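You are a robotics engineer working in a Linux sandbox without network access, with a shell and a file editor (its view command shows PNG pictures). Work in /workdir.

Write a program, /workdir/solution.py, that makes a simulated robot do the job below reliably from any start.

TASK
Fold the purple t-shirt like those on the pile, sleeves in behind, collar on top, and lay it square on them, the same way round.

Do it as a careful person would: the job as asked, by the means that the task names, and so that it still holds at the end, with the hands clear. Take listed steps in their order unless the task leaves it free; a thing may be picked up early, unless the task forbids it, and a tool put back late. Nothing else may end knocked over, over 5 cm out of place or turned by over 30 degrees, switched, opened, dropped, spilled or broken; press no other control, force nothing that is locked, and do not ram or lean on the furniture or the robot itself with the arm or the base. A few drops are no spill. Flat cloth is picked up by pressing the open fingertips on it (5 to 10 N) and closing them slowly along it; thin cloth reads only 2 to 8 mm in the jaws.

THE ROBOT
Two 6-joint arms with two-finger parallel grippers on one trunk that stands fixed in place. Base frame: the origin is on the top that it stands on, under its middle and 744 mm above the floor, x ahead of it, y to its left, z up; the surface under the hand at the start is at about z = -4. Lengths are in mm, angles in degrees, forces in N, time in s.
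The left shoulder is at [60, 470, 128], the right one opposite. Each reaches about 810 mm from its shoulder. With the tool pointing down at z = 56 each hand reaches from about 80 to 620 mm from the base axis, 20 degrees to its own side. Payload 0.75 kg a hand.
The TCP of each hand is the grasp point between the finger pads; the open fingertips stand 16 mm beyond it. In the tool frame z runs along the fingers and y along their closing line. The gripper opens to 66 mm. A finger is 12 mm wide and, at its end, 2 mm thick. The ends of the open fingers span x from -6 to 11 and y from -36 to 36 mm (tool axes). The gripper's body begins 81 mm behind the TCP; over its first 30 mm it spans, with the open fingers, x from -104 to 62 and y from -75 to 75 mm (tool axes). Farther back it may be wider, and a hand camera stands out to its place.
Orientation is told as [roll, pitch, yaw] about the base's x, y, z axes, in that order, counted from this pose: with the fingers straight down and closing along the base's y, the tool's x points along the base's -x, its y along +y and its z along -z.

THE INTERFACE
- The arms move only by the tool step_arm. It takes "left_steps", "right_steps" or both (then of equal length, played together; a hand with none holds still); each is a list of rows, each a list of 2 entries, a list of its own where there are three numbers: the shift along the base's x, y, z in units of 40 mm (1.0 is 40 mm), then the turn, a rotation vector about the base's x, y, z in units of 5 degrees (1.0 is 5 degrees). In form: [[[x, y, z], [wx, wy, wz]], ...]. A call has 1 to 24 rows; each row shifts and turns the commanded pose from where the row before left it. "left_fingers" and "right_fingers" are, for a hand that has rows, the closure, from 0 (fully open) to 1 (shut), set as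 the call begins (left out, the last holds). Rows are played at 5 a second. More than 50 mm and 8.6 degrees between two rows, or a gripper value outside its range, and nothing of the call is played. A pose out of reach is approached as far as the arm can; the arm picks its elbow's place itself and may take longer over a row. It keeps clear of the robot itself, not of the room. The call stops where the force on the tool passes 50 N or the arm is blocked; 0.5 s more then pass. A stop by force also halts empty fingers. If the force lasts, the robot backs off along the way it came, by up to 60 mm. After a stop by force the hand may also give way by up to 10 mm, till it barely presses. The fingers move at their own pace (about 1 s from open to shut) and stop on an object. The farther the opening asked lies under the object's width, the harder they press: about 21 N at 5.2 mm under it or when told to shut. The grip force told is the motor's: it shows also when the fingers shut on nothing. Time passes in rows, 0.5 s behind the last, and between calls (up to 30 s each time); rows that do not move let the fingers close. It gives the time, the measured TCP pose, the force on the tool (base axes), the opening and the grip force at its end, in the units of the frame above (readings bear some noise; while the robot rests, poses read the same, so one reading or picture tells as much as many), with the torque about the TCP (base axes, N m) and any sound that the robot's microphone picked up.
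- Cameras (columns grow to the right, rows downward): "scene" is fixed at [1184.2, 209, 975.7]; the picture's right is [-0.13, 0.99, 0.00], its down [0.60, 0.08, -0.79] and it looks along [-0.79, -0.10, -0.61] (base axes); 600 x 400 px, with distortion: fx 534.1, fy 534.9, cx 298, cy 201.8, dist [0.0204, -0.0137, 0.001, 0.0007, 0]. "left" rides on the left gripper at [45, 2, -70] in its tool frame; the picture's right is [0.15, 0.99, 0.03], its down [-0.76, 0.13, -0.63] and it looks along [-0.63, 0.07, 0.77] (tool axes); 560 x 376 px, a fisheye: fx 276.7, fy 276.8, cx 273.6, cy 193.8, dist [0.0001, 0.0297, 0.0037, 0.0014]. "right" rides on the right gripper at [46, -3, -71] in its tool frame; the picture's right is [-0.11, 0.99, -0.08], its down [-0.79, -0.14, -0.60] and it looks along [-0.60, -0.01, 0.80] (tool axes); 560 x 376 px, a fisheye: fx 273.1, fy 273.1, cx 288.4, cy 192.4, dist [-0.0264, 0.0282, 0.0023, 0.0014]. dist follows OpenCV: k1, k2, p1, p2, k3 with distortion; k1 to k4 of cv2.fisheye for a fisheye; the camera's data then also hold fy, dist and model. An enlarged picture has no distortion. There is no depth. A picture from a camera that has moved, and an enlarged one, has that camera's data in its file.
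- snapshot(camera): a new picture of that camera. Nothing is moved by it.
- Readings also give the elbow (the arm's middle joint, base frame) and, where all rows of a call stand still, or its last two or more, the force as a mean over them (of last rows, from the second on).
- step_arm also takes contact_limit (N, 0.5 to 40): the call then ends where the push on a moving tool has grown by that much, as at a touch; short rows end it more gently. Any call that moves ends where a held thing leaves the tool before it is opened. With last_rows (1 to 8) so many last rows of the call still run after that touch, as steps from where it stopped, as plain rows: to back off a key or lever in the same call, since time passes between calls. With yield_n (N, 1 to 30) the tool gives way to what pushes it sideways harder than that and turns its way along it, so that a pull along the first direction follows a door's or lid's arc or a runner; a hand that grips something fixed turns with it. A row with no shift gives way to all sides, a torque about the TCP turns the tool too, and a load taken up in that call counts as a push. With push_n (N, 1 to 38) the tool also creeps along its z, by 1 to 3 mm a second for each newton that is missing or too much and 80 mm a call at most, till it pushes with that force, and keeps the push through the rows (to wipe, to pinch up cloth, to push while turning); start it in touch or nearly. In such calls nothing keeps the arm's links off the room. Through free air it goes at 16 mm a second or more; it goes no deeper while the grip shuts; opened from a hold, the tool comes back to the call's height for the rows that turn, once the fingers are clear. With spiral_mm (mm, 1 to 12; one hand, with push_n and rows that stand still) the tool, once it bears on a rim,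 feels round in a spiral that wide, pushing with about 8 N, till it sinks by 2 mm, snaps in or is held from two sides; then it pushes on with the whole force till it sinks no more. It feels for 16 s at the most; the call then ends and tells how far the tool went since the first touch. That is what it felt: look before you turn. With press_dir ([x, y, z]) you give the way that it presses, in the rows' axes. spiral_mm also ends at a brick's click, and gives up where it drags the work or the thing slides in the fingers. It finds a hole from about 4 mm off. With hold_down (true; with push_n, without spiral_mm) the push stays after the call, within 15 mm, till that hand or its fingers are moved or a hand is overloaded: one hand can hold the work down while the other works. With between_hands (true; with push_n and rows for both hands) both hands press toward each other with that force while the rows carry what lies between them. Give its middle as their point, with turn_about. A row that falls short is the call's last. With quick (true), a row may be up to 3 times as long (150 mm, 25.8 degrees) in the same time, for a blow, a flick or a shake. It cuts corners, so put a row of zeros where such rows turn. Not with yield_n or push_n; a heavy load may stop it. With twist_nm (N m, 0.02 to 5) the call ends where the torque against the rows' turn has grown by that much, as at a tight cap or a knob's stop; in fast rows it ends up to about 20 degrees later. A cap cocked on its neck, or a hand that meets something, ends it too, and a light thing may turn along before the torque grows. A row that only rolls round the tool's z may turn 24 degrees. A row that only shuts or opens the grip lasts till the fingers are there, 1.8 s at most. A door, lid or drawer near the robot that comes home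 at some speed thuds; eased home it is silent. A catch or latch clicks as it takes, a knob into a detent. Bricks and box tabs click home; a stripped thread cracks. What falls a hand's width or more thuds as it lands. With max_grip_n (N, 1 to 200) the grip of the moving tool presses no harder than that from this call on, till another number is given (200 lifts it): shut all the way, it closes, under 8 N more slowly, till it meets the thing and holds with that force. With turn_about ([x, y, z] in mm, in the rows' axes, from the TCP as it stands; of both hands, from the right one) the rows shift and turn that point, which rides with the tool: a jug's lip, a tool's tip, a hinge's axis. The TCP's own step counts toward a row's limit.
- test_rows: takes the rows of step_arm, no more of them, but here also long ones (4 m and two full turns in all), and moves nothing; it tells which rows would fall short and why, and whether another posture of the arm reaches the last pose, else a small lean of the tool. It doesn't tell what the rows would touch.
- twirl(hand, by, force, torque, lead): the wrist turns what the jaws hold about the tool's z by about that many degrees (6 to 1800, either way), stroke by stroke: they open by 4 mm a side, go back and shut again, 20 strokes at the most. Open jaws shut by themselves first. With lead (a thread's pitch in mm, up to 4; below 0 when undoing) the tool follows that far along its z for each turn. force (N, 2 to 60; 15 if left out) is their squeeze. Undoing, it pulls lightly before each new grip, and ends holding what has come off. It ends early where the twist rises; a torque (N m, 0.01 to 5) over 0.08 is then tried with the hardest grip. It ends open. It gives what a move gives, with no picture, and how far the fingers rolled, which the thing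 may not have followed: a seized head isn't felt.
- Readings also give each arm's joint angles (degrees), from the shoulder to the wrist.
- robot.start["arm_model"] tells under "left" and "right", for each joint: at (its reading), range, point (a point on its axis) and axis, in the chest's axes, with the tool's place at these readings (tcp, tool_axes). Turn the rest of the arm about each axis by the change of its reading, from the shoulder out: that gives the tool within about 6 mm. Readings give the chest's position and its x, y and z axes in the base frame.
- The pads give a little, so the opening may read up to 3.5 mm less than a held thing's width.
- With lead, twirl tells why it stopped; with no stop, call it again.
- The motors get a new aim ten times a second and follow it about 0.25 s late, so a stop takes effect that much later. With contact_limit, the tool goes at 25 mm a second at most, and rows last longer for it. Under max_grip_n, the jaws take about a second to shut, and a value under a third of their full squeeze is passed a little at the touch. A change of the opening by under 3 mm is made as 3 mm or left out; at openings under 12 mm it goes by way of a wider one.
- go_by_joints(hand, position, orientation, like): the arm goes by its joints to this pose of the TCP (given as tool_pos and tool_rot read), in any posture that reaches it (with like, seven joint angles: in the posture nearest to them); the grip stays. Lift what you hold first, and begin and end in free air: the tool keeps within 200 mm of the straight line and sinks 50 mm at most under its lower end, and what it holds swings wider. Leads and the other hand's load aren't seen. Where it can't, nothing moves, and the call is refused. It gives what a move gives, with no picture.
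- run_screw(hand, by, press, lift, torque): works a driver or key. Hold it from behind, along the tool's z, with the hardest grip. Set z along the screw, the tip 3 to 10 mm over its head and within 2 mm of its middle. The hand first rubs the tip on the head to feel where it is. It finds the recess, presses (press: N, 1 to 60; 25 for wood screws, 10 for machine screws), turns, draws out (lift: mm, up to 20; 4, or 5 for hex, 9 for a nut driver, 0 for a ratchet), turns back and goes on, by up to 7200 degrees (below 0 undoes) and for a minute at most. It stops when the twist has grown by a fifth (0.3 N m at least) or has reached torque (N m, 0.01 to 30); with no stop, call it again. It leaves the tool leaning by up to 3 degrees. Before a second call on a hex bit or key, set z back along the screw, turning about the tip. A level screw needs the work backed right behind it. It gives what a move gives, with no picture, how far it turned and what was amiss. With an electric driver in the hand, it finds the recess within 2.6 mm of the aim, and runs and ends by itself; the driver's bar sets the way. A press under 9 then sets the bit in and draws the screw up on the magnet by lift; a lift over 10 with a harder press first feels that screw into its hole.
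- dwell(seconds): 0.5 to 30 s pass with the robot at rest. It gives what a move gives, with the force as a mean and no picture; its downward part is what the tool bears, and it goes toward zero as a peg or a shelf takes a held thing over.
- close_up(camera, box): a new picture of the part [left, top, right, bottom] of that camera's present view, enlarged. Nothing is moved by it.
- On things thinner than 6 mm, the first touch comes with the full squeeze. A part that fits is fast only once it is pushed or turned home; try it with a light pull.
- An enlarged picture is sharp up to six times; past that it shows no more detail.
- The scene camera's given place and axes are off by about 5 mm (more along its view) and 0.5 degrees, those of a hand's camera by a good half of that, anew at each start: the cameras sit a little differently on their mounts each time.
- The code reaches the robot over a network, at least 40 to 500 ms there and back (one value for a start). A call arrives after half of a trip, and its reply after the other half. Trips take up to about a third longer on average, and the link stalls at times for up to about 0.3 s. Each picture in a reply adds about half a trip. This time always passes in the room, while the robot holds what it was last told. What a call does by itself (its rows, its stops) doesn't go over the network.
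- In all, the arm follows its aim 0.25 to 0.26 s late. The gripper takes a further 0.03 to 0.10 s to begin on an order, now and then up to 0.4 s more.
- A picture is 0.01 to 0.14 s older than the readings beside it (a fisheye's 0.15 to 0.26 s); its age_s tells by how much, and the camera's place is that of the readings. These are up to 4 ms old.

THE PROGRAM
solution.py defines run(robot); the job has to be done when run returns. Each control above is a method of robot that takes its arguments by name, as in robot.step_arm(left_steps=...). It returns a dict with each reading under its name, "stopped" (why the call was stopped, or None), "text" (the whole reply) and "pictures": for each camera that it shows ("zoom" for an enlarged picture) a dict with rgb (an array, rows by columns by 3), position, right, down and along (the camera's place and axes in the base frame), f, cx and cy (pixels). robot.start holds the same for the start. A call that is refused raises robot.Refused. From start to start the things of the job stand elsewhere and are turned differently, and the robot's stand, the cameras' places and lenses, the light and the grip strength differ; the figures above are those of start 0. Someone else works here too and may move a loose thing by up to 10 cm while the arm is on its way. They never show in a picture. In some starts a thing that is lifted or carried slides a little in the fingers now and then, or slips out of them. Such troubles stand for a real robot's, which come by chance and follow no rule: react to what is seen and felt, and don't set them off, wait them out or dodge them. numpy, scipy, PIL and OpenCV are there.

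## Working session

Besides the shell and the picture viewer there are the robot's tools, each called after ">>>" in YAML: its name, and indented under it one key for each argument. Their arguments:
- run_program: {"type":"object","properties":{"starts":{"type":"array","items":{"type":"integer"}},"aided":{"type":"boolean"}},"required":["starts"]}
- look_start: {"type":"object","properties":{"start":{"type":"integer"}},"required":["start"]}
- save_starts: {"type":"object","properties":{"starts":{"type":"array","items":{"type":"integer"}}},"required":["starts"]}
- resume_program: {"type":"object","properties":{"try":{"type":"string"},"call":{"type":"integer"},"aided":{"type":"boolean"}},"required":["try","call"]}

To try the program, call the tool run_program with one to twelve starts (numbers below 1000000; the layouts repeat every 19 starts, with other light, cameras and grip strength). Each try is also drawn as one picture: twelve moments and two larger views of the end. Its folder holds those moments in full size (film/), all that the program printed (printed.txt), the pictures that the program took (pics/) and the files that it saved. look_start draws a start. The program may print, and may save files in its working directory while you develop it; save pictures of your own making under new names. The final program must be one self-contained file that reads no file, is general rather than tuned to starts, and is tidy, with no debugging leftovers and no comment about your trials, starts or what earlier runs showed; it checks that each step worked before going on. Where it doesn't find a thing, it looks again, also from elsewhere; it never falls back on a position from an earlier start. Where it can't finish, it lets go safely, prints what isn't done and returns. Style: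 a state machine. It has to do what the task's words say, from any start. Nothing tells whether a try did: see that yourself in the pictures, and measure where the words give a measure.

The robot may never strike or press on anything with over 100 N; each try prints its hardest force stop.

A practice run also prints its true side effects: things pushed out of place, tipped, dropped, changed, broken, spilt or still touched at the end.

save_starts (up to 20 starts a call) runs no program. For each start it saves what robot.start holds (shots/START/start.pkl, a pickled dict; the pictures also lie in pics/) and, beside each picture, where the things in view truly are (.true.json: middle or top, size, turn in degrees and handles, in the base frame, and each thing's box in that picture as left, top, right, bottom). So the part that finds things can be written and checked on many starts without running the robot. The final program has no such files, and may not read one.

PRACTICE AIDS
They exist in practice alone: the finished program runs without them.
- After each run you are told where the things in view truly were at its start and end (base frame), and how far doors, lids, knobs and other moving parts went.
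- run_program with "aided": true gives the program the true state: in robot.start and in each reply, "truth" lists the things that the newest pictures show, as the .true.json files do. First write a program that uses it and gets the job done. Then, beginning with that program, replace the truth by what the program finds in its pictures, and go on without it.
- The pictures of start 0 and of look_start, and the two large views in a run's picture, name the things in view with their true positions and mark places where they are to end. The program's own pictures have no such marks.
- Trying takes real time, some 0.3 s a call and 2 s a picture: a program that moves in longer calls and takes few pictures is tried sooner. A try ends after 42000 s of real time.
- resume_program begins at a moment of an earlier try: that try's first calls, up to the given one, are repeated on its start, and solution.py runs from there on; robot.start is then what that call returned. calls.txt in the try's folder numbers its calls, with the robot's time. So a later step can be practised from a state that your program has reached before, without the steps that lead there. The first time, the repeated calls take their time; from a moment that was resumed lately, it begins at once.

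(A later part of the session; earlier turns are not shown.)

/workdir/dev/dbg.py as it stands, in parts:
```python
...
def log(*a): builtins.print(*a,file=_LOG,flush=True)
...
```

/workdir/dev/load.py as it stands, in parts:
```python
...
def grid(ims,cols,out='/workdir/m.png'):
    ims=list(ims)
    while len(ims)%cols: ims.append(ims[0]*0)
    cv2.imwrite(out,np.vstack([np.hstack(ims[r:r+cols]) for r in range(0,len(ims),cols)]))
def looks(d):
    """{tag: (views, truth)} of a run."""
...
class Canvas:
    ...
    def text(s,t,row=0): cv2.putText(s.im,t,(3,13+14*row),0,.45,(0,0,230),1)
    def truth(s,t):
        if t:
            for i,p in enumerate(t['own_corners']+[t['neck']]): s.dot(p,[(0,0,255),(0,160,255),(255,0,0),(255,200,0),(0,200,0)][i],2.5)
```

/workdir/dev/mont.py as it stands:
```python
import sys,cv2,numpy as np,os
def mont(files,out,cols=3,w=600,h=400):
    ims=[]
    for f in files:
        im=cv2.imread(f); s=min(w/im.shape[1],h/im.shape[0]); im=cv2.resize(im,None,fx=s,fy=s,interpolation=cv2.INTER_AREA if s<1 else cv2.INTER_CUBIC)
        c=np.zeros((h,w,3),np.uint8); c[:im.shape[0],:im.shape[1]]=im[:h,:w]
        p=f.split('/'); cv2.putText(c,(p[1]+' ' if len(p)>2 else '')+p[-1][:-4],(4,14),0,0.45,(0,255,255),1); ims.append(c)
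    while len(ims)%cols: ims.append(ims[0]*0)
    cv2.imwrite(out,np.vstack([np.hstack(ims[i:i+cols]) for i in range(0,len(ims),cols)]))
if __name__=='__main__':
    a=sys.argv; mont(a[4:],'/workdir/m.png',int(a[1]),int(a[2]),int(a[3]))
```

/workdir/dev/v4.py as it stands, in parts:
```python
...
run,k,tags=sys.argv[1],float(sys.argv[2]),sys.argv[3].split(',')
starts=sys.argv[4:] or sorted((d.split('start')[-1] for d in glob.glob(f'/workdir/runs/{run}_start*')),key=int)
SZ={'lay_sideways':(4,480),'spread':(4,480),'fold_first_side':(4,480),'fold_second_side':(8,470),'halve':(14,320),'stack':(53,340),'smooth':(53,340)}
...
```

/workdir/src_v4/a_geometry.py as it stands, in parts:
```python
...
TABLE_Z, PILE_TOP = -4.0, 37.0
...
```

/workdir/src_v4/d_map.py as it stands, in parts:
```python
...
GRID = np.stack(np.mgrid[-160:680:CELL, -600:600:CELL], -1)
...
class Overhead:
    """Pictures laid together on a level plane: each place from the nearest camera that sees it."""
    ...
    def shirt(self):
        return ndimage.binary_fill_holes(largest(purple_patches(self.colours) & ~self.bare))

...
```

View /workdir/m1.png

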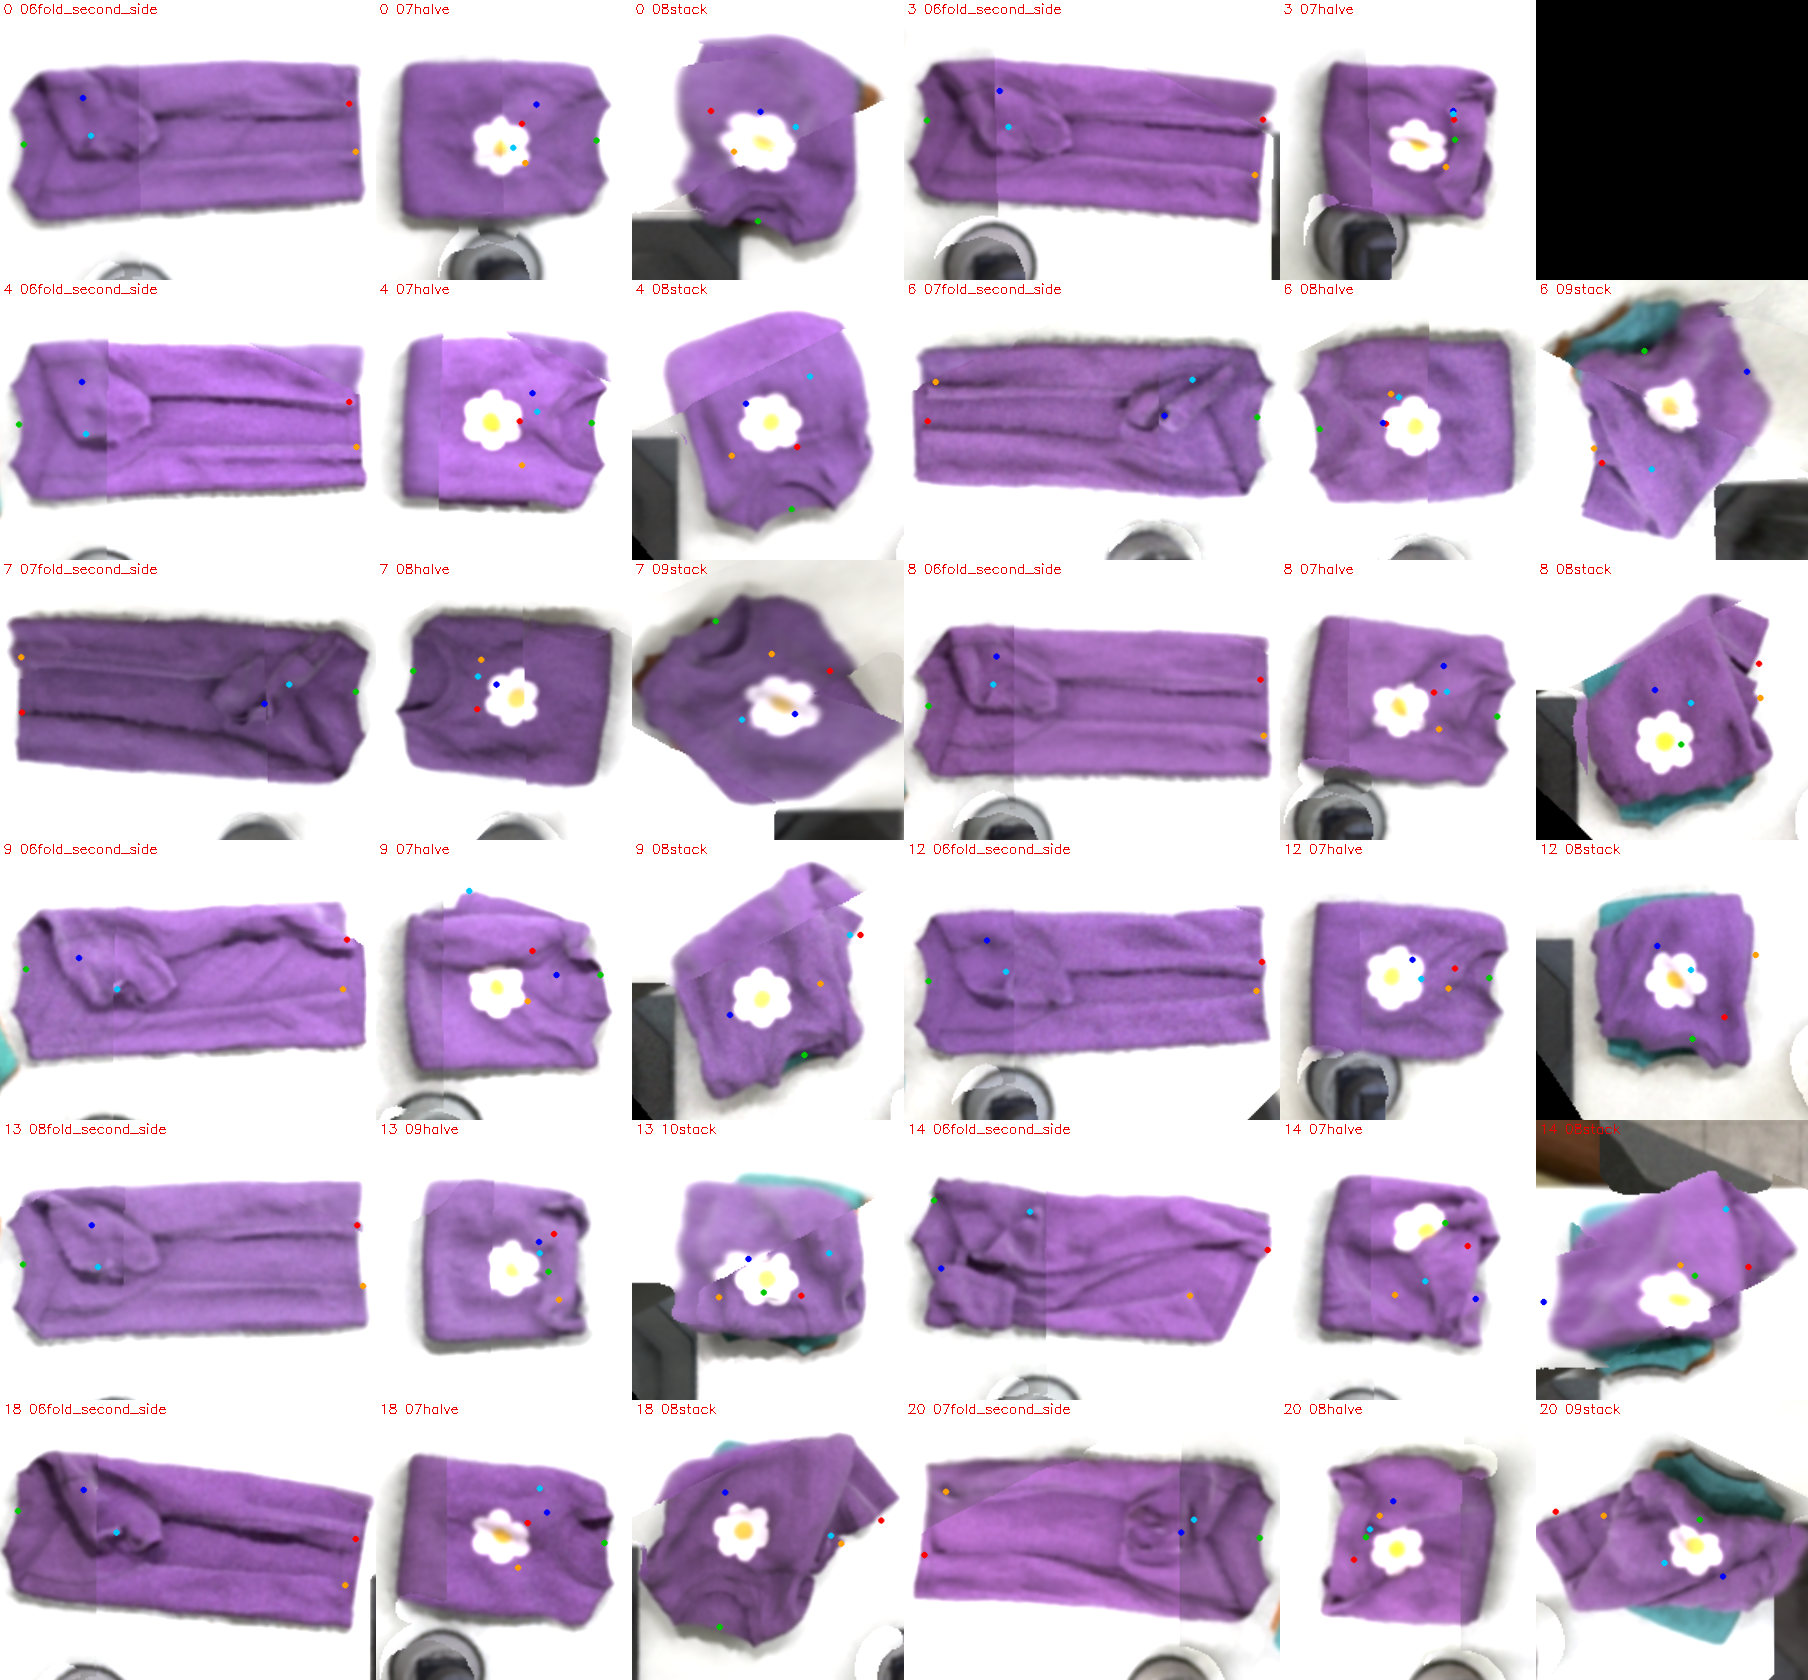

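View /workdir/m2.png

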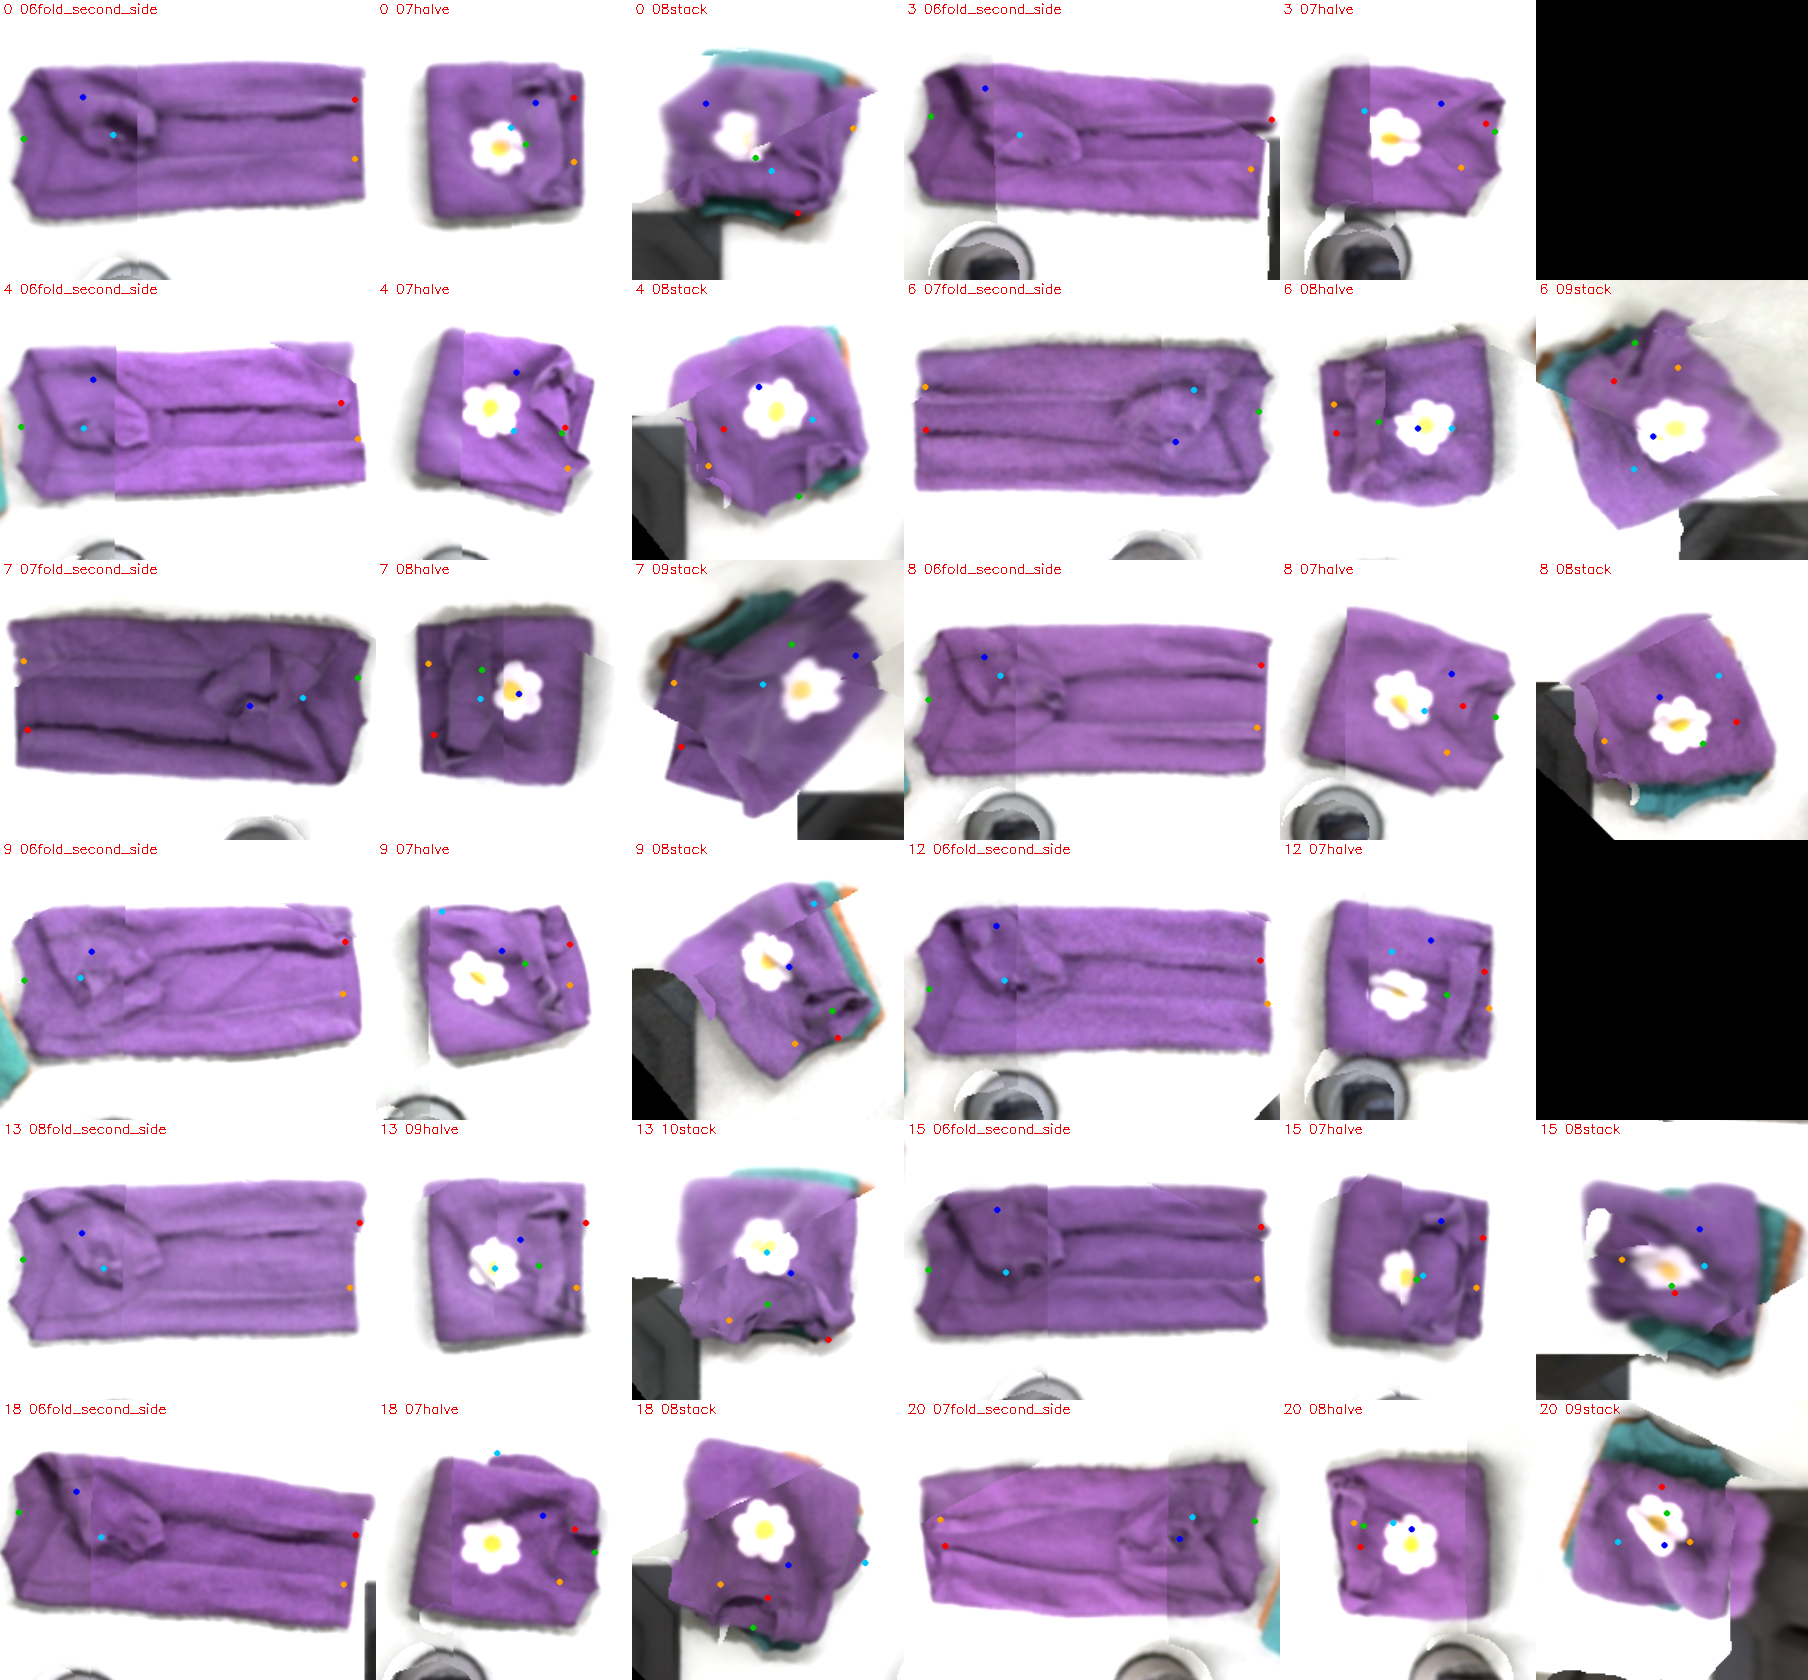

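```bash
cd /workdir; for r in 016 018; do for s in 0 12 13 9; do echo "== $r $s"; grep -E "STATE (spread|lay_sideways|fold_first)|tension|landed|__init__ \(" runs/${r}_start$s/log.txt | awk '/STATE fold_first/{f=1} {print}' | sed -E 's/array\(//g; s/   tension//; s/ at /@/' | head -32 | cut -c1-60 | tr '\n' ' ' | sed 's/STATE/\n/g'; echo; done; done | cut -c1-330; grep -n "def lay_out" -A14 runs/016_start0/solution.py; grep -n "def land" -A22 runs/016_start0/solution.py; grep -n "def halve" -A12 src_v3/f_job.py
```

```text
== 016 0
   __init__ ([207.4, 169. ]), [268.6, 313.8]), 170, 'beyond     __init__ ([207.4, 169. ]), [268.6, 313.8]), -10, 'beyond     __init__ ([207.5, 169.2]), [268.6, 313.9]), 170, 'beyond  
 spread    landed {'left': ([202. , -66. ,  -4. , -57.9,   0. ,   0.  -2.6@223  -1.3@246  1.1@267  5.0@291    __init__ ([207.8, 169.2]), [268.2, 314.4]), 170, 'beyond     __init__ (873, -150.0) 
 lay_sideways    landed {'left': ([ 76. , -54. ,  -4. ,  10.2, -19.7,  -3.  1.2@316  1.5@340  1.9@369  3.1@382  6.2@393    __init__ ([208.1, 168.4]), [268.1, 313.9]), 170, 'beyond     __init__ (1288, 90.0) 
 fold_first_side    landed {'left': ([352. , 132. ,  -4. , -91.5,   0. ,   0.  1.3@375  2.6@395    __init__ ([207.4, 169.2]), [268.7, 314.1]), 170, 'beyond     __init__ (1403, 90.0)    landed {'left': ([420. ,  18. ,  -4. , -89.4,   0. ,  -4.    landed {'left': ([211.3,  15.8,   8. , -89.4,  36. ,   0.    __init__ ([207.9, 168.8
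== 016 12
   __init__ ([207.5, 172.1]), [117.3, 232.5]), -174, 'beyond    __init__ ([207.5, 172.1]), [117.3, 232.5]), 6, 'beyond 7'    __init__ ([207.4, 172. ]), [117.2, 232.6]), -174, 'beyond 
 spread    landed {'left': ([   8. , -162. ,   -4. , -157. ,  -40.5,  -1.1@232  -0.7@257  3.3@285    __init__ ([206.9, 171.8]), [118. , 232.7]), -174, 'beyond    __init__ (821, -165.0) 
 lay_sideways    landed {'left': ([ 84. , -40. ,  -4. ,  16.6, -19.2,  -5.  1.4@294  2.4@317  4.2@335  7.7@349    __init__ ([207.3, 172.1]), [117.5, 232.5]), -174, 'beyond    __init__ (1092, 90.0) 
 fold_first_side    landed {'left': ([268., 152.,  -4., -86.,   0.,   0.]), [  1.6@372  2.4@401    __init__ ([206.3, 171.9]), [118.4, 232.6]), -174, 'beyond    __init__ (1467, 90.0)    landed {'left': ([366. ,  -2. ,  -4. , -88.3,   0. ,   0.    landed {'left': ([161.7,  -8. ,   8. , -88.3,  13.9,   8.    __init__ ([207.3, 172.1
== 016 13
   __init__ ([212. , 175.9]), [212.8, 256.1]), 178, 'beyond     __init__ ([212. , 175.9]), [212.8, 256.1]), -2, 'beyond 7    __init__ ([211.5, 175.8]), [213. , 256.2]), 178, 'beyond  
 spread    landed {'left': ([ 158. , -168. ,   -4. ,  -41.5,   21. ,  0.4@227  0.2@252  2.1@283  1.7@291  3.7@307  4.7@316    __init__ ([210.1, 176.3]), [214.3, 256.3]), 178, 'beyond     __init__ (915, -150.0) 
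 lay_sideways    landed {'left': ([ 76. , -54. ,  -4. ,   0.5, -16. ,  -0.  -1.3@312  0.9@328  3.5@344    __init__ ([209.8, 176.3]), [214. , 256.4]), 178, 'beyond     __init__ (1225, 90.0) 
 lay_sideways    landed {'left': ([362. , 136. ,  -4. , -84.7,   0. ,   0.  0.1@342  0.8@372  2.3@387  2.8@397  3.4@400    __init__ ([210.1, 175.5]), [213.8, 255.8]), 178, 'beyond     __init__ (1294, 90.0) 
 lay_sideways    landed {'left': ([408. , 104. ,  -4. , -91.6,   0. ,   0.  1.1@362 
== 016 9
   __init__ ([204.2, 172.6]), [168.8, 232.2]), -157, 'beyond    __init__ ([204.2, 172.6]), [168.8, 232.2]), 23, 'beyond 7    __init__ ([205.5, 173.1]), [169.2, 233.3]), -157, 'beyond 
 spread    landed {'left': ([ 134. , -180. ,   -4. ,  -58.8,   14.5,  1.3@236  1.9@260  0.4@284  3.2@315  2.0@322  4.8@339    __init__ ([205.5, 173. ]), [170.1, 233.2]), -157, 'beyond    __init__ (1128, -165.0) 
 lay_sideways    landed {'left': ([ 92. , -48. ,  -4. ,  16.5,  -7.7,  -2.  1.0@307  0.9@332  2.8@353  4.6@363  5.1@370    __init__ ([205.2, 172.9]), [170.7, 231.8]), -157, 'beyond    __init__ (982, 90.0) 
 fold_first_side    landed {'left': ([350.,  84.,  -4., -95.,   0.,   0.]), [  0.2@339  0.8@363  1.6@394  1.7@399    __init__ ([204.7, 172.4]), [170.6, 232.5]), -157, 'beyond    __init__ (1351, 90.0)    landed {'left': ([454. , -14. ,  -4. , -94. ,  -1.7, -23.    landed {'left': ([243.8,   0.6,   8. , -94. ,  39.9,  -2. 
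== 018 0
   __init__ ([207.6, 169.6]), [268.3, 314.6]), 170, 'beyond     __init__ ([207.6, 169.6]), [268.3, 314.6]), -10, 'beyond     __init__ ([207.4, 169.7]), [268.4, 314.6]), 170, 'beyond  
 spread    landed {'left': ([202. , -66. ,   1. , -57.7,   0. ,   0.  -1.6@243  -0.1@266  2.6@287    __init__ ([207.9, 169.8]), [268.4, 315.1]), 170, 'beyond     __init__ (1052, -150.0) 
 lay_sideways    landed {'left': ([ 80. , -48. ,   1. ,   8.9, -15.8,  -2.  1.3@321  1.9@343  4.3@363  5.0@372  6.8@381    __init__ ([208. , 169.4]), [268.2, 314.3]), 170, 'beyond     __init__ (1106, 90.0) 
 fold_first_side    landed {'left': ([384. , 122. ,   1. , -98.8,   0. ,   0.  0.1@376  2.0@398  2.3@405    __init__ ([207.8, 169.4]), [268.8, 314.9]), 170, 'beyond     __init__ (1304, 80.0)    landed {'left': ([434. , -10. ,   1. , -92.2,  -0.6, -16.    landed {'left': ([185.7,  -0.6,   8. , -92.2,  22.2,  -9.    __init__ ([208
== 018 12
   __init__ ([207. , 171.6]), [117. , 231.1]), -174, 'beyond    __init__ ([207. , 171.6]), [117. , 231.1]), 6, 'beyond 7'    __init__ ([206.9, 171.5]), [117. , 231.1]), -174, 'beyond 
 spread    landed {'left': ([  10. , -160. ,    1. , -158.3,  -40.9,  -1.5@243  -0.4@266  3.7@286    __init__ ([207. , 172.1]), [119.2, 230.4]), -174, 'beyond    __init__ (695, -150.0) 
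 lay_sideways    landed {'left': ([ 54. , -76. ,   1. ,  -8.3, -19.8,   2.  0.5@323  1.4@344  4.1@362  6.8@371    __init__ ([207.1, 171.4]), [117.7, 230.7]), -175, 'beyond    __init__ (1023, 90.0) 
 fold_first_side    landed {'left': ([298. , 112. ,   1. , -94.4,   0. ,   0.  1.1@376  1.3@399  2.7@401    __init__ ([206.8, 171.6]), [117.5, 231.5]), -174, 'beyond    __init__ (1328, 90.0)    landed {'left': ([368. , -18. ,   1. , -89.9,   0. ,  -4.    landed {'left': ([146.3, -18.3,   8. , -89.9,   8. ,   0.    __init__ ([206
== 018 13
   __init__ ([203.3, 171.9]), [211. , 257.4]), 177, 'beyond     __init__ ([203.3, 171.9]), [211. , 257.4]), -3, 'beyond 7    __init__ ([209.8, 170.4]), [214. , 257.3]), 177, 'beyond  
 spread    landed {'left': ([ 160. , -168. ,    1. ,  -41.6,   20.9,  0.4@239  0.6@264  3.0@286  1.0@296  4.7@314    __init__ ([206.8, 170. ]), [215.8, 256.7]), 177, 'beyond     __init__ (880, -150.0) 
 lay_sideways    landed {'left': ([ 60. , -88. ,   1. ,   2. , -16. ,  -0.  0.4@322  3.5@342  3.9@351  5.1@360    __init__ ([209.4, 170.9]), [215.6, 256.8]), 177, 'beyond     __init__ (1259, 90.0) 
 fold_first_side    landed {'left': ([350. , 126. ,   1. , -93.1,   0. ,   0.  0.0@374  3.2@394  4.1@398    __init__ ([209. , 171.2]), [215.6, 256.5]), 177, 'beyond     __init__ (1451, 90.0)    landed {'left': ([430.,  10.,   1., -90.,  -0.,  -8.]), [    landed {'left': ([185.4,  10.2,   8. , -90. ,  22.2,  -9.    __init__ ([208
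== 018 9
   __init__ ([197.8, 171.6]), [170.2, 234.2]), -157, 'beyond    __init__ ([197.8, 171.6]), [170.2, 234.2]), 23, 'beyond 7    __init__ ([201.5, 172.1]), [171.4, 234.7]), -157, 'beyond 
 spread    landed {'left': ([ 132. , -182. ,    1. ,  -66.8,   11. ,  0.6@240  0.8@263  2.0@286  2.0@308  6.3@327    __init__ ([201.2, 171.7]), [172. , 233.5]), -157, 'beyond    __init__ (1007, -150.0) 
 lay_sideways    landed {'left': ([  38. , -122. ,    1. ,   22.4,  -29.6,    __init__ ([201.6, 171.8]), [170.8, 234.4]), -157, 'beyond 
 spread    landed {'left': ([214. ,   6. ,   1. , -76.1,   0. ,   0.  0.0@317  -0.4@340  0.1@364  1.1@386  3.7@407  4.6@415    __init__ ([202.4, 171.2]), [171.1, 234.8]), -157, 'beyond    __init__ (1016, 90.0) 
 fold_first_side    landed {'left': ([288. , 102. ,   1. , -90.3,   0. ,   0.  2.1@370  2.0@395  1.6@397    __init__ ([201.6, 171.1]), [170.8, 234.5]), -157, 'beyond    __init__ (1332, 90.0) 
995:    def lay_out(self, poses, site, drop, widest):
996-        """Pinch, lift and stretch the shirt, and draw it onto the table toward the robot."""
997-        hands, angle = self.hands, site.angle + 90
998-        hands.pinch(poses)
999-        station = np.array([320, site.origin[1] / 2])
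1000-        width = hands.stretch(station, drop + 45, angle, hands.lift_pair(station, drop + 45, angle), widest)
1001-        far = min(self.edge.origin[0] + 110, 585) - site.origin[0] - 200 * abs(site.along[1])
1002-        path = [(far, drop), (0.88 * far, 0.82 * drop), (0.36 * far, 0.42 * drop), (25, 22), (0, TABLE_Z + 4)]
1003-        hands.go([hands.pair(site.to_table([ahead, 0]) * [1, 1 - 0.3 * z / drop], z, angle, width)
1004-                  for ahead, z in path], pace=[45, 35, 35, 30, 20])
1005-        hands.let_go(HANDS)
1006-
1007-    # ---- opening the shirt out
1008-
1009-    def inspect(self):
341:    def land(self, route, pace, last_pace):
342-        """Follow a route, making up on its last leg for how far the soft joints trail sideways."""
343-        self.move(route[:-1], pace=pace)
344-        lags = {hand: (self.pose(hand)[:2] - self.tip(hand)[:2]).clip(-15, 15) for hand in route[-1]}
345-        self.move([{hand: pose + np.r_[lags[hand], 0, 0, 0, 0] for hand, pose in route[-1].items()}],
346-                  pace=last_pace)
347-
348-    def shift(self, shifts, **options):
349-        self.move([{hand: self.pose(hand) + np.r_[by, 0, 0, 0] for hand, by in shifts.items()}],
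350-                  **options)
351-
352-    def set_fingers(self, hands, opening, **options):
353-        self.shift({hand: np.zeros(3) for hand in hands}, opening=opening, **options)
354-
355-
356-# ----------------------------------------------------------------- cameras
357-
358-def sample(image, pixels):
359-    """The image's values at these pixels; NaN outside it."""
360-    shape = pixels.shape[:-1]
361-    pixels = pixels.astype(np.float32).reshape(shape[0], -1, 2)
362-    values = cv2.remap(image, pixels, None, cv2.INTER_LINEAR, borderValue=(np.nan,) * 4)
363-    return values.reshape(shape + image.shape[2:])
--
652:    def landmark_score(self, landmarks):
653-        score = 0.0
654-        if len(self.notches):
655-            misses = cKDTree(self.notches).query(landmarks[..., 1:, :])[0]
656-            score += 140 * np.exp(-(misses / 22) ** 2).sum(-1)
657-        if self.emblem is not None:
658-            score -= 3 * norm(landmarks[..., 0, :] - self.emblem).clip(0, 150)
659-        return score
660-
661-    def basis(self, places):
662-        places = np.asarray(places, float)
663-        bumps = 9 * np.exp(-(norm(places[..., None, :] - self.KNOTS) / 140) ** 2)
664-        return np.concatenate([bumps, 0.05 * (places - [220, 0]), 25 + 0 * places[..., :1]], -1)
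665-
666-    def bend_pattern(self, frame):
667-        basis = self.basis(self.pattern)
668-        bends = np.zeros((basis.shape[1], 2))
669-        for reach in (24, 20, 16, 14, 12, 10, 8, 8):
670-            laid = frame.to_table(self.pattern) + basis @ bends
671-            tree = cKDTree(np.hstack([laid, 2 * reach * outward_normals(laid)]))
672-            distance, nearest = tree.query(np.hstack([self.rim, 2 * reach * self.normals]))
673-            weights = np.exp(-0.5 * (distance / reach) ** 2)
674-            slopes = (basis[nearest][..., None] * self.normals[:, None]).reshape(len(nearest), -1)
204:    def halve(self):
205-        hands, strip = self.hands, self.strip.frame
206-        by_collar = strip.along @ self.shirt.frame.along > 0
207-        ends = strip.to_local(self.strip.rim)[:, 0]
208-        corners = np.array(self.corners(self.strip, 18, 12))
209-        held = strip.to_local(corners)[:, 0].mean()
210-        lying = np.ptp(ends) - self.size[0] - 12 if by_collar else self.size[0]
211-        flap = held - ends.min() - lying - VARIANT["spare3"]
212-        pile_edge = strip.to_local(self.pile.rim)[:, 0].min()
213-        goal = max(min(pile_edge - self.size[0] - 35, strip.to_local([0, 0])[0] - 30), ends.min())
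214-        goal += (self.size[0] - lying)
215-        height = flap + 30
216-        draw = goal - ends.min() - 0.55 * height - 10
```

```bash
cd /workdir/dev; cat load.py; cat > v5.py <<'EOF'
"""v5.py scale RUN... : the lay before the first fold, and the first fold"""
from load import *
k=float(sys.argv[1]); rows=[]
for run in sys.argv[2:]:
  for d in sorted(glob.glob(f'/workdir/runs/{run}_start*'),key=lambda d:int(d.split('start')[-1])):
    L=looks(d); tags=list(L); c=[i for i,x in enumerate(tags) if x[2:]=='fold_first_side']
    if not c: continue
    sc=[l.split('(')[1].split(',')[0] for l in open(d+'/log.txt') if '__init__ (' in l and 'array' not in l]
    ims=[]
    for j,t in enumerate(tags[c[-1]-1:c[-1]+1]):
        V,T=L[t]; O=Overhead(V,TABLE_Z+4); P=GRID[O.shirt()]; m=np.round((P.min(0)+P.max(0))/2)
        C=Canvas(O,k,(m[0]-215,m[0]+215),(m[1]-230,m[1]+230),300); C.truth(T); C.text(d[14:].replace('start','')+' '+t[:6]+' '+sc[-2+j]); ims.append(C.im)
    h=min(i.shape[0] for i in ims); rows.append(np.hstack([i[:h] for i in ims]))
h,w=min(r.shape[0] for r in rows),min(r.shape[1] for r in rows)
grid([r[:h,:w] for r in rows],max(1,2000//w))
EOF
python v5.py 0.54 016 018
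```

```text
import sys,pickle,glob,os
sys.path.insert(0,'/workdir/dev')
exec(''.join(open(f).read() for f in sorted(glob.glob('/workdir/src/*.py'))))
np.set_printoptions(suppress=True,precision=1,linewidth=200)
def shots(d):
    S=[]
    with open(d+'/shots.pkl','rb') as f:
        while True:
            try: s=pickle.load(f)
            except EOFError: break
            s['rgb']=cv2.imread(d+'/pics/'+s['file'])[...,::-1].copy(); S.append(s)
    return S
def grid(ims,cols,out='/workdir/m.png'):
    ims=list(ims)
    while len(ims)%cols: ims.append(ims[0]*0)
    cv2.imwrite(out,np.vstack([np.hstack(ims[r:r+cols]) for r in range(0,len(ims),cols)]))
def looks(d):
    """{tag: (views, truth)} of a run."""
    st=pickle.load(open(d+'/start.pkl','rb')); E=pickle.load(open(d+'/errors.pkl','rb'))
    A={h:Arm(h,st) for h in HANDS}
    for h in HANDS: A[h].errors=E[h]
    out={}
    with open(d+'/shots.pkl','rb') as f:
        while True:
            try: s=pickle.load(f)
            except EOFError: break
            if s['tag'] and s['cam']!='scene' and not s['zoom']:
                s['rgb']=cv2.imread(d+'/pics/'+s['file'])[...,::-1].copy()
                e=out.setdefault(s['tag'],[[],None]); e[0].append(HandView(s,A[s['cam']],s['read']))
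                for t in s['truth'] or []:
                    if 'purple' in t['name']: e[1]=t
    return out
class Canvas:
    def __init__(s,O,k=1.0,x=(0,580),y=(-400,400),gain=235):
        s.k=k;s.x=x;s.y=y
        X,Y=np.meshgrid(np.arange(x[1],x[0],-1/k),np.arange(y[1],y[0],-1/k),indexing='ij')
        s.im=(np.nan_to_num(sample(O.colours,cells(np.stack([X,Y],-1))))[...,::-1]*gain).clip(0,255).astype(np.uint8).copy()
    def px(s,p): p=np.asarray(p,float); return np.round(np.stack([(s.y[1]-p[...,1]),(s.x[1]-p[...,0])],-1)*s.k*4).astype(np.int32)
    def line(s,P,c=(0,255,0),closed=True): cv2.polylines(s.im,[s.px(P)],closed,c,1,cv2.LINE_AA,2)
    def dot(s,p,c=(0,0,255),r=3): cv2.circle(s.im,tuple(s.px(np.asarray(p)[:2]).tolist()),int(r*4),c,-1,cv2.LINE_AA,2)
    def text(s,t,row=0): cv2.putText(s.im,t,(3,13+14*row),0,.45,(0,0,230),1)
    def truth(s,t):
        if t:
            for i,p in enumerate(t['own_corners']+[t['neck']]): s.dot(p,[(0,0,255),(0,160,255),(255,0,0),(255,200,0),(0,200,0)][i],2.5)
```

View /workdir/m.png

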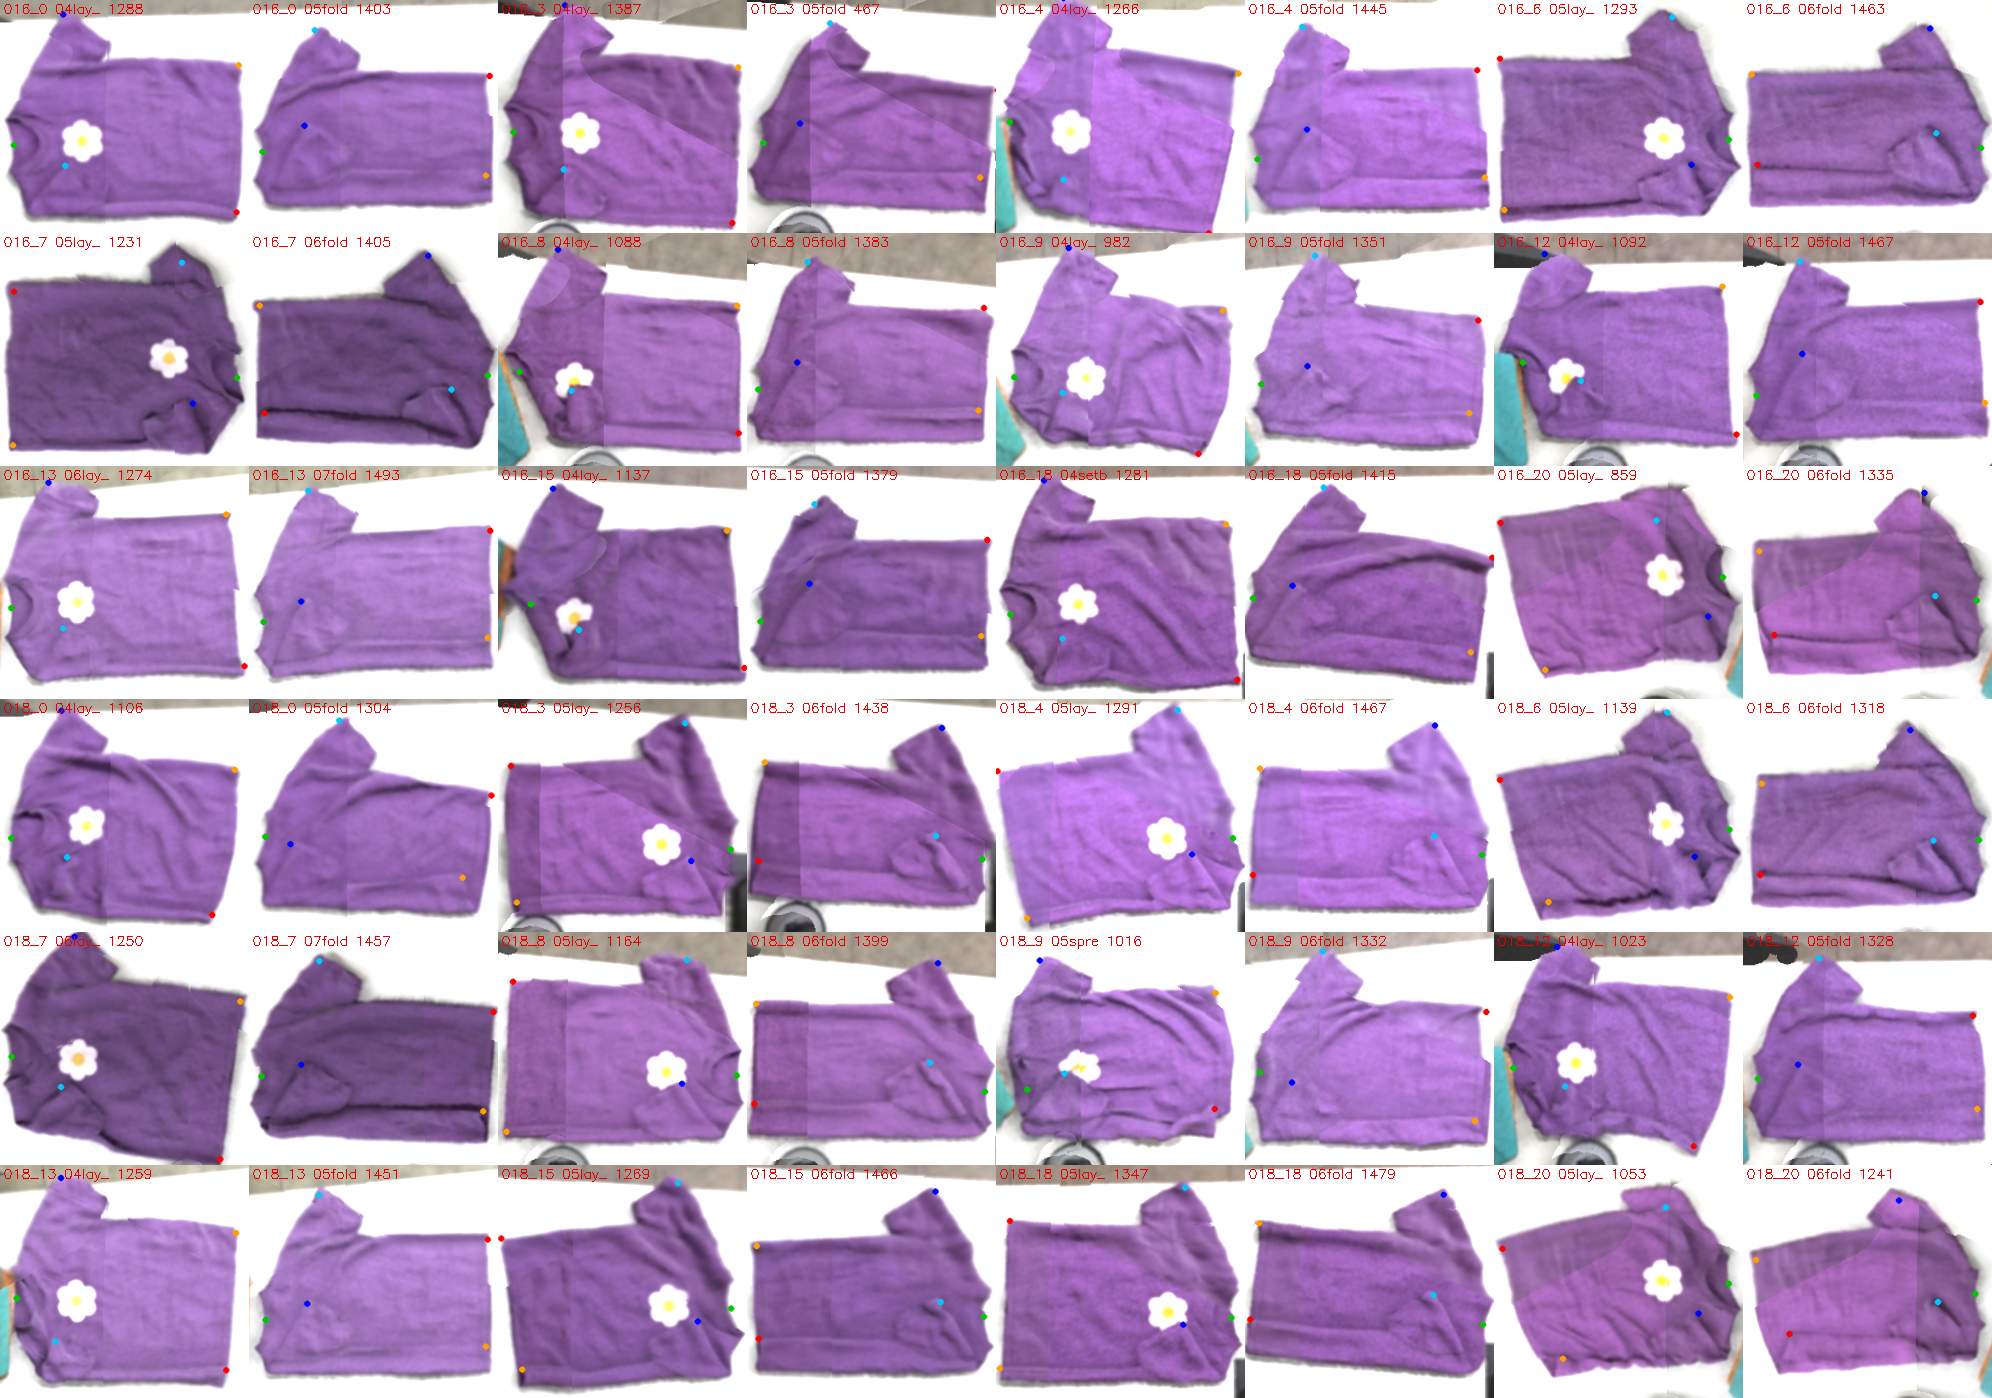

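```bash
cd /workdir; ls runs/016_start18/pics | tail -8; python dev/mont.py 3 560 376 $(ls runs/016_start18/pics/*.png | tail -6); cat dev/dry.sh dev/dry.py dev/dry_seq.py | head -90
```

```text
168_zoom.json
168_zoom.png
173_zoom.json
173_zoom.png
176_left.json
176_left.png
177_right.json
177_right.png
cd /workdir/dev; (python dry.py $1 0 1 2 3 4 5 6 7 8 9 > /tmp/d1.txt 2>&1 &  python dry.py $1 10 11 12 13 14 15 16 17 18 > /tmp/d2.txt 2>&1; wait); cat /tmp/d1.txt /tmp/d2.txt | sed 's/array//g; s/\.,//g; s/  */ /g' | cut -c1-200
"""Kinematic dry run over all layouts with a scripted cloth."""
import sys,json,glob,pickle,time,inspect
exec(''.join(open(f).read() for f in sorted(glob.glob('/workdir/src/*.py'))))
np.set_printoptions(suppress=True,precision=0,linewidth=200)
exec(open('/workdir/dev/'+sys.argv[1]+'.py').read())
class Fake:
    class Refused(Exception): pass
    def __init__(s,st): s.start=st; s.r={k:v for k,v in st.items() if k!='pictures'}; s.r['stopped']=None; s.r['text']=''; s.t=0
    def dwell(s,seconds): return dict(s.r)
    def step_arm(s,**k):
        for h in HANDS:
            if h+'_steps' not in k: continue
            rows=np.array(k[h+'_steps']); lim=3 if k.get('quick') else 1
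            assert len(rows)<=24 and norm(rows[:,0]).max()*40<=50*lim and norm(rows[:,1]).max()*5<=8.6*lim,(norm(rows[:,0]).max()*40,norm(rows[:,1]).max()*5)
            Rm=Rotation.from_euler('xyz',s.r[h+'_tool_rot'],degrees=True)
            for r in rows: Rm=Rotation.from_rotvec(r[1]*5,degrees=True)*Rm
            s.r[h+'_tool_rot']=Rm.as_euler('xyz',degrees=True); s.r[h+'_tool_pos']=s.r[h+'_tool_pos']+rows[:,0].sum(0)*40
            s.r[h+'_wrist_force']=[0,0,9]; s.r[h+'_grasp_force']=17
            if h+'_fingers' in k: s.r[h+'_finger_gap']=max(3.5,66*(1-k[h+'_fingers']))
        s.t+=.2*len(rows)+.65
        return dict(s.r)
def poly(P):
    m=np.zeros(GRID.shape[:2],np.uint8); cv2.fillPoly(m,[cells(P).round().astype(np.int32)],1); return m>0
def rect(F,l,w): return poly(F.to_table(np.array([[-1,-1],[1,-1],[1,1],[-1,1]])*[l/2,w/2]))
EDGE={2:410,8:385,12:380,14:415,17:430,1:640,5:640,6:520,7:640}
PILE={8:([123,239],107)}
for n in map(int,sys.argv[2:] or range(19)):
    st=pickle.load(open(f'/workdir/shots/{n}/start.pkl','rb')); T=[t for f in glob.glob(f'/workdir/shots/{n}/pics/*.true.json') for t in json.load(open(f))['things']]
    piles=sorted([t for t in T if t['name']=='folded t-shirt'],key=lambda t:-t['centre'][2])
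    c,yaw=(piles[0]['centre'],piles[0]['yaw']) if piles else PILE[n]
    R=Fake(st); J=Job(R); H=J.hands; VARIANT.update(variant(n)); J.peek=lambda *a:0; H.scene=lambda:0; slide_of=lambda v,m,p,e:e; H.view=lambda h:None
    J.edge=Frame([EDGE.get(n,480),0],0); F=Frame(c,yaw+90); J.pile=Oblong(rect(Frame(F.to_table([-6,0]),F.angle),208,173),F.angle); J.size=J.pile.size+[13,5]; H.pile=J.pile
    J.pile_hand,J.free_hand=HANDS if c[1]>0 else HANDS[::-1]; out=[]; J.collar_hand,J.hem_hand=(J.pile_hand,J.free_hand)[::VARIANT['up']]
    def mv(route,f=H.move,**k):
        last={h:H.pose(h) for h in route[0]}; tr=[]
        for p in route:
            tr+=[max(round(float(H.trouble({h:last[h]+a*(p[h]-last[h]) for h in p}))) for a in(.33,.66)),round(float(H.trouble(p)))]; last=p
        who='<'.join(x.function for x in inspect.stack(0)[1:5] if x.function not in('go','shift','<module>'))
        if max(tr)>8 and 'set_fingers' not in who: out.append('   %s %s %s'%(who,tr,route[int(np.argmax(tr))//2]))
        return f(route,**k)
    H.move=mv
    J.look=lambda height=0:H.survey(); J.look(); t0=time.process_time()
    exec(open('/workdir/dev/dry_seq.py').read())
    print(n,'t=%.0f cpu %.0f'%(R.t,time.process_time()-t0),*out,sep='\n' if out else ' ')
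import os
way=SIDE[J.collar_hand]
S=J.site(410,380,340)
F=Frame(S.to_table([138,-way*195]),S.angle+90*way); J.mask=poly(F.to_table(PATTERN)); J.emblem=F.to_table([305,0]); J.face_up=True
assert J.inspect()=='fold_first_side'
J.fold_first_side()
S=J.site(425,340,305); F=Frame(S.to_table([85,-way*203]),S.angle+90*way); J.mask=poly(F.to_table(PATTERN))&(S.to_local(GRID)[...,0]>-4); J.face_up=False
assert J.check_first_side()=='fold_second_side'
J.fold_second_side()
J.mask=rect(Frame(S.to_table([85,way*7]),S.angle+90),420,178); J.check_strip()
show=lambda t:out.append('      %s '%t+' '.join(str(H.pose(h)) for h in HANDS)) if os.environ.get('V') else 0
_p,_l=H.pinch,H.let_go
H.pinch=lambda *a:(_p(*a),show('pinch')); H.let_go=lambda *a:(show('letgo'),_l(*a))
J.halve()
J.face_up=True
J.mask=rect(Frame(J.hem.mean(0)+(95-15*VARIANT['up'])*J.strip.frame.along,S.angle+90),218,182); J.check_packet(); J.stack(); J.mask=rect(J.pile.frame,220,185); J.check_stack(); J.smooth(); J.look()
print(S.origin,S.angle,end=' ')
```

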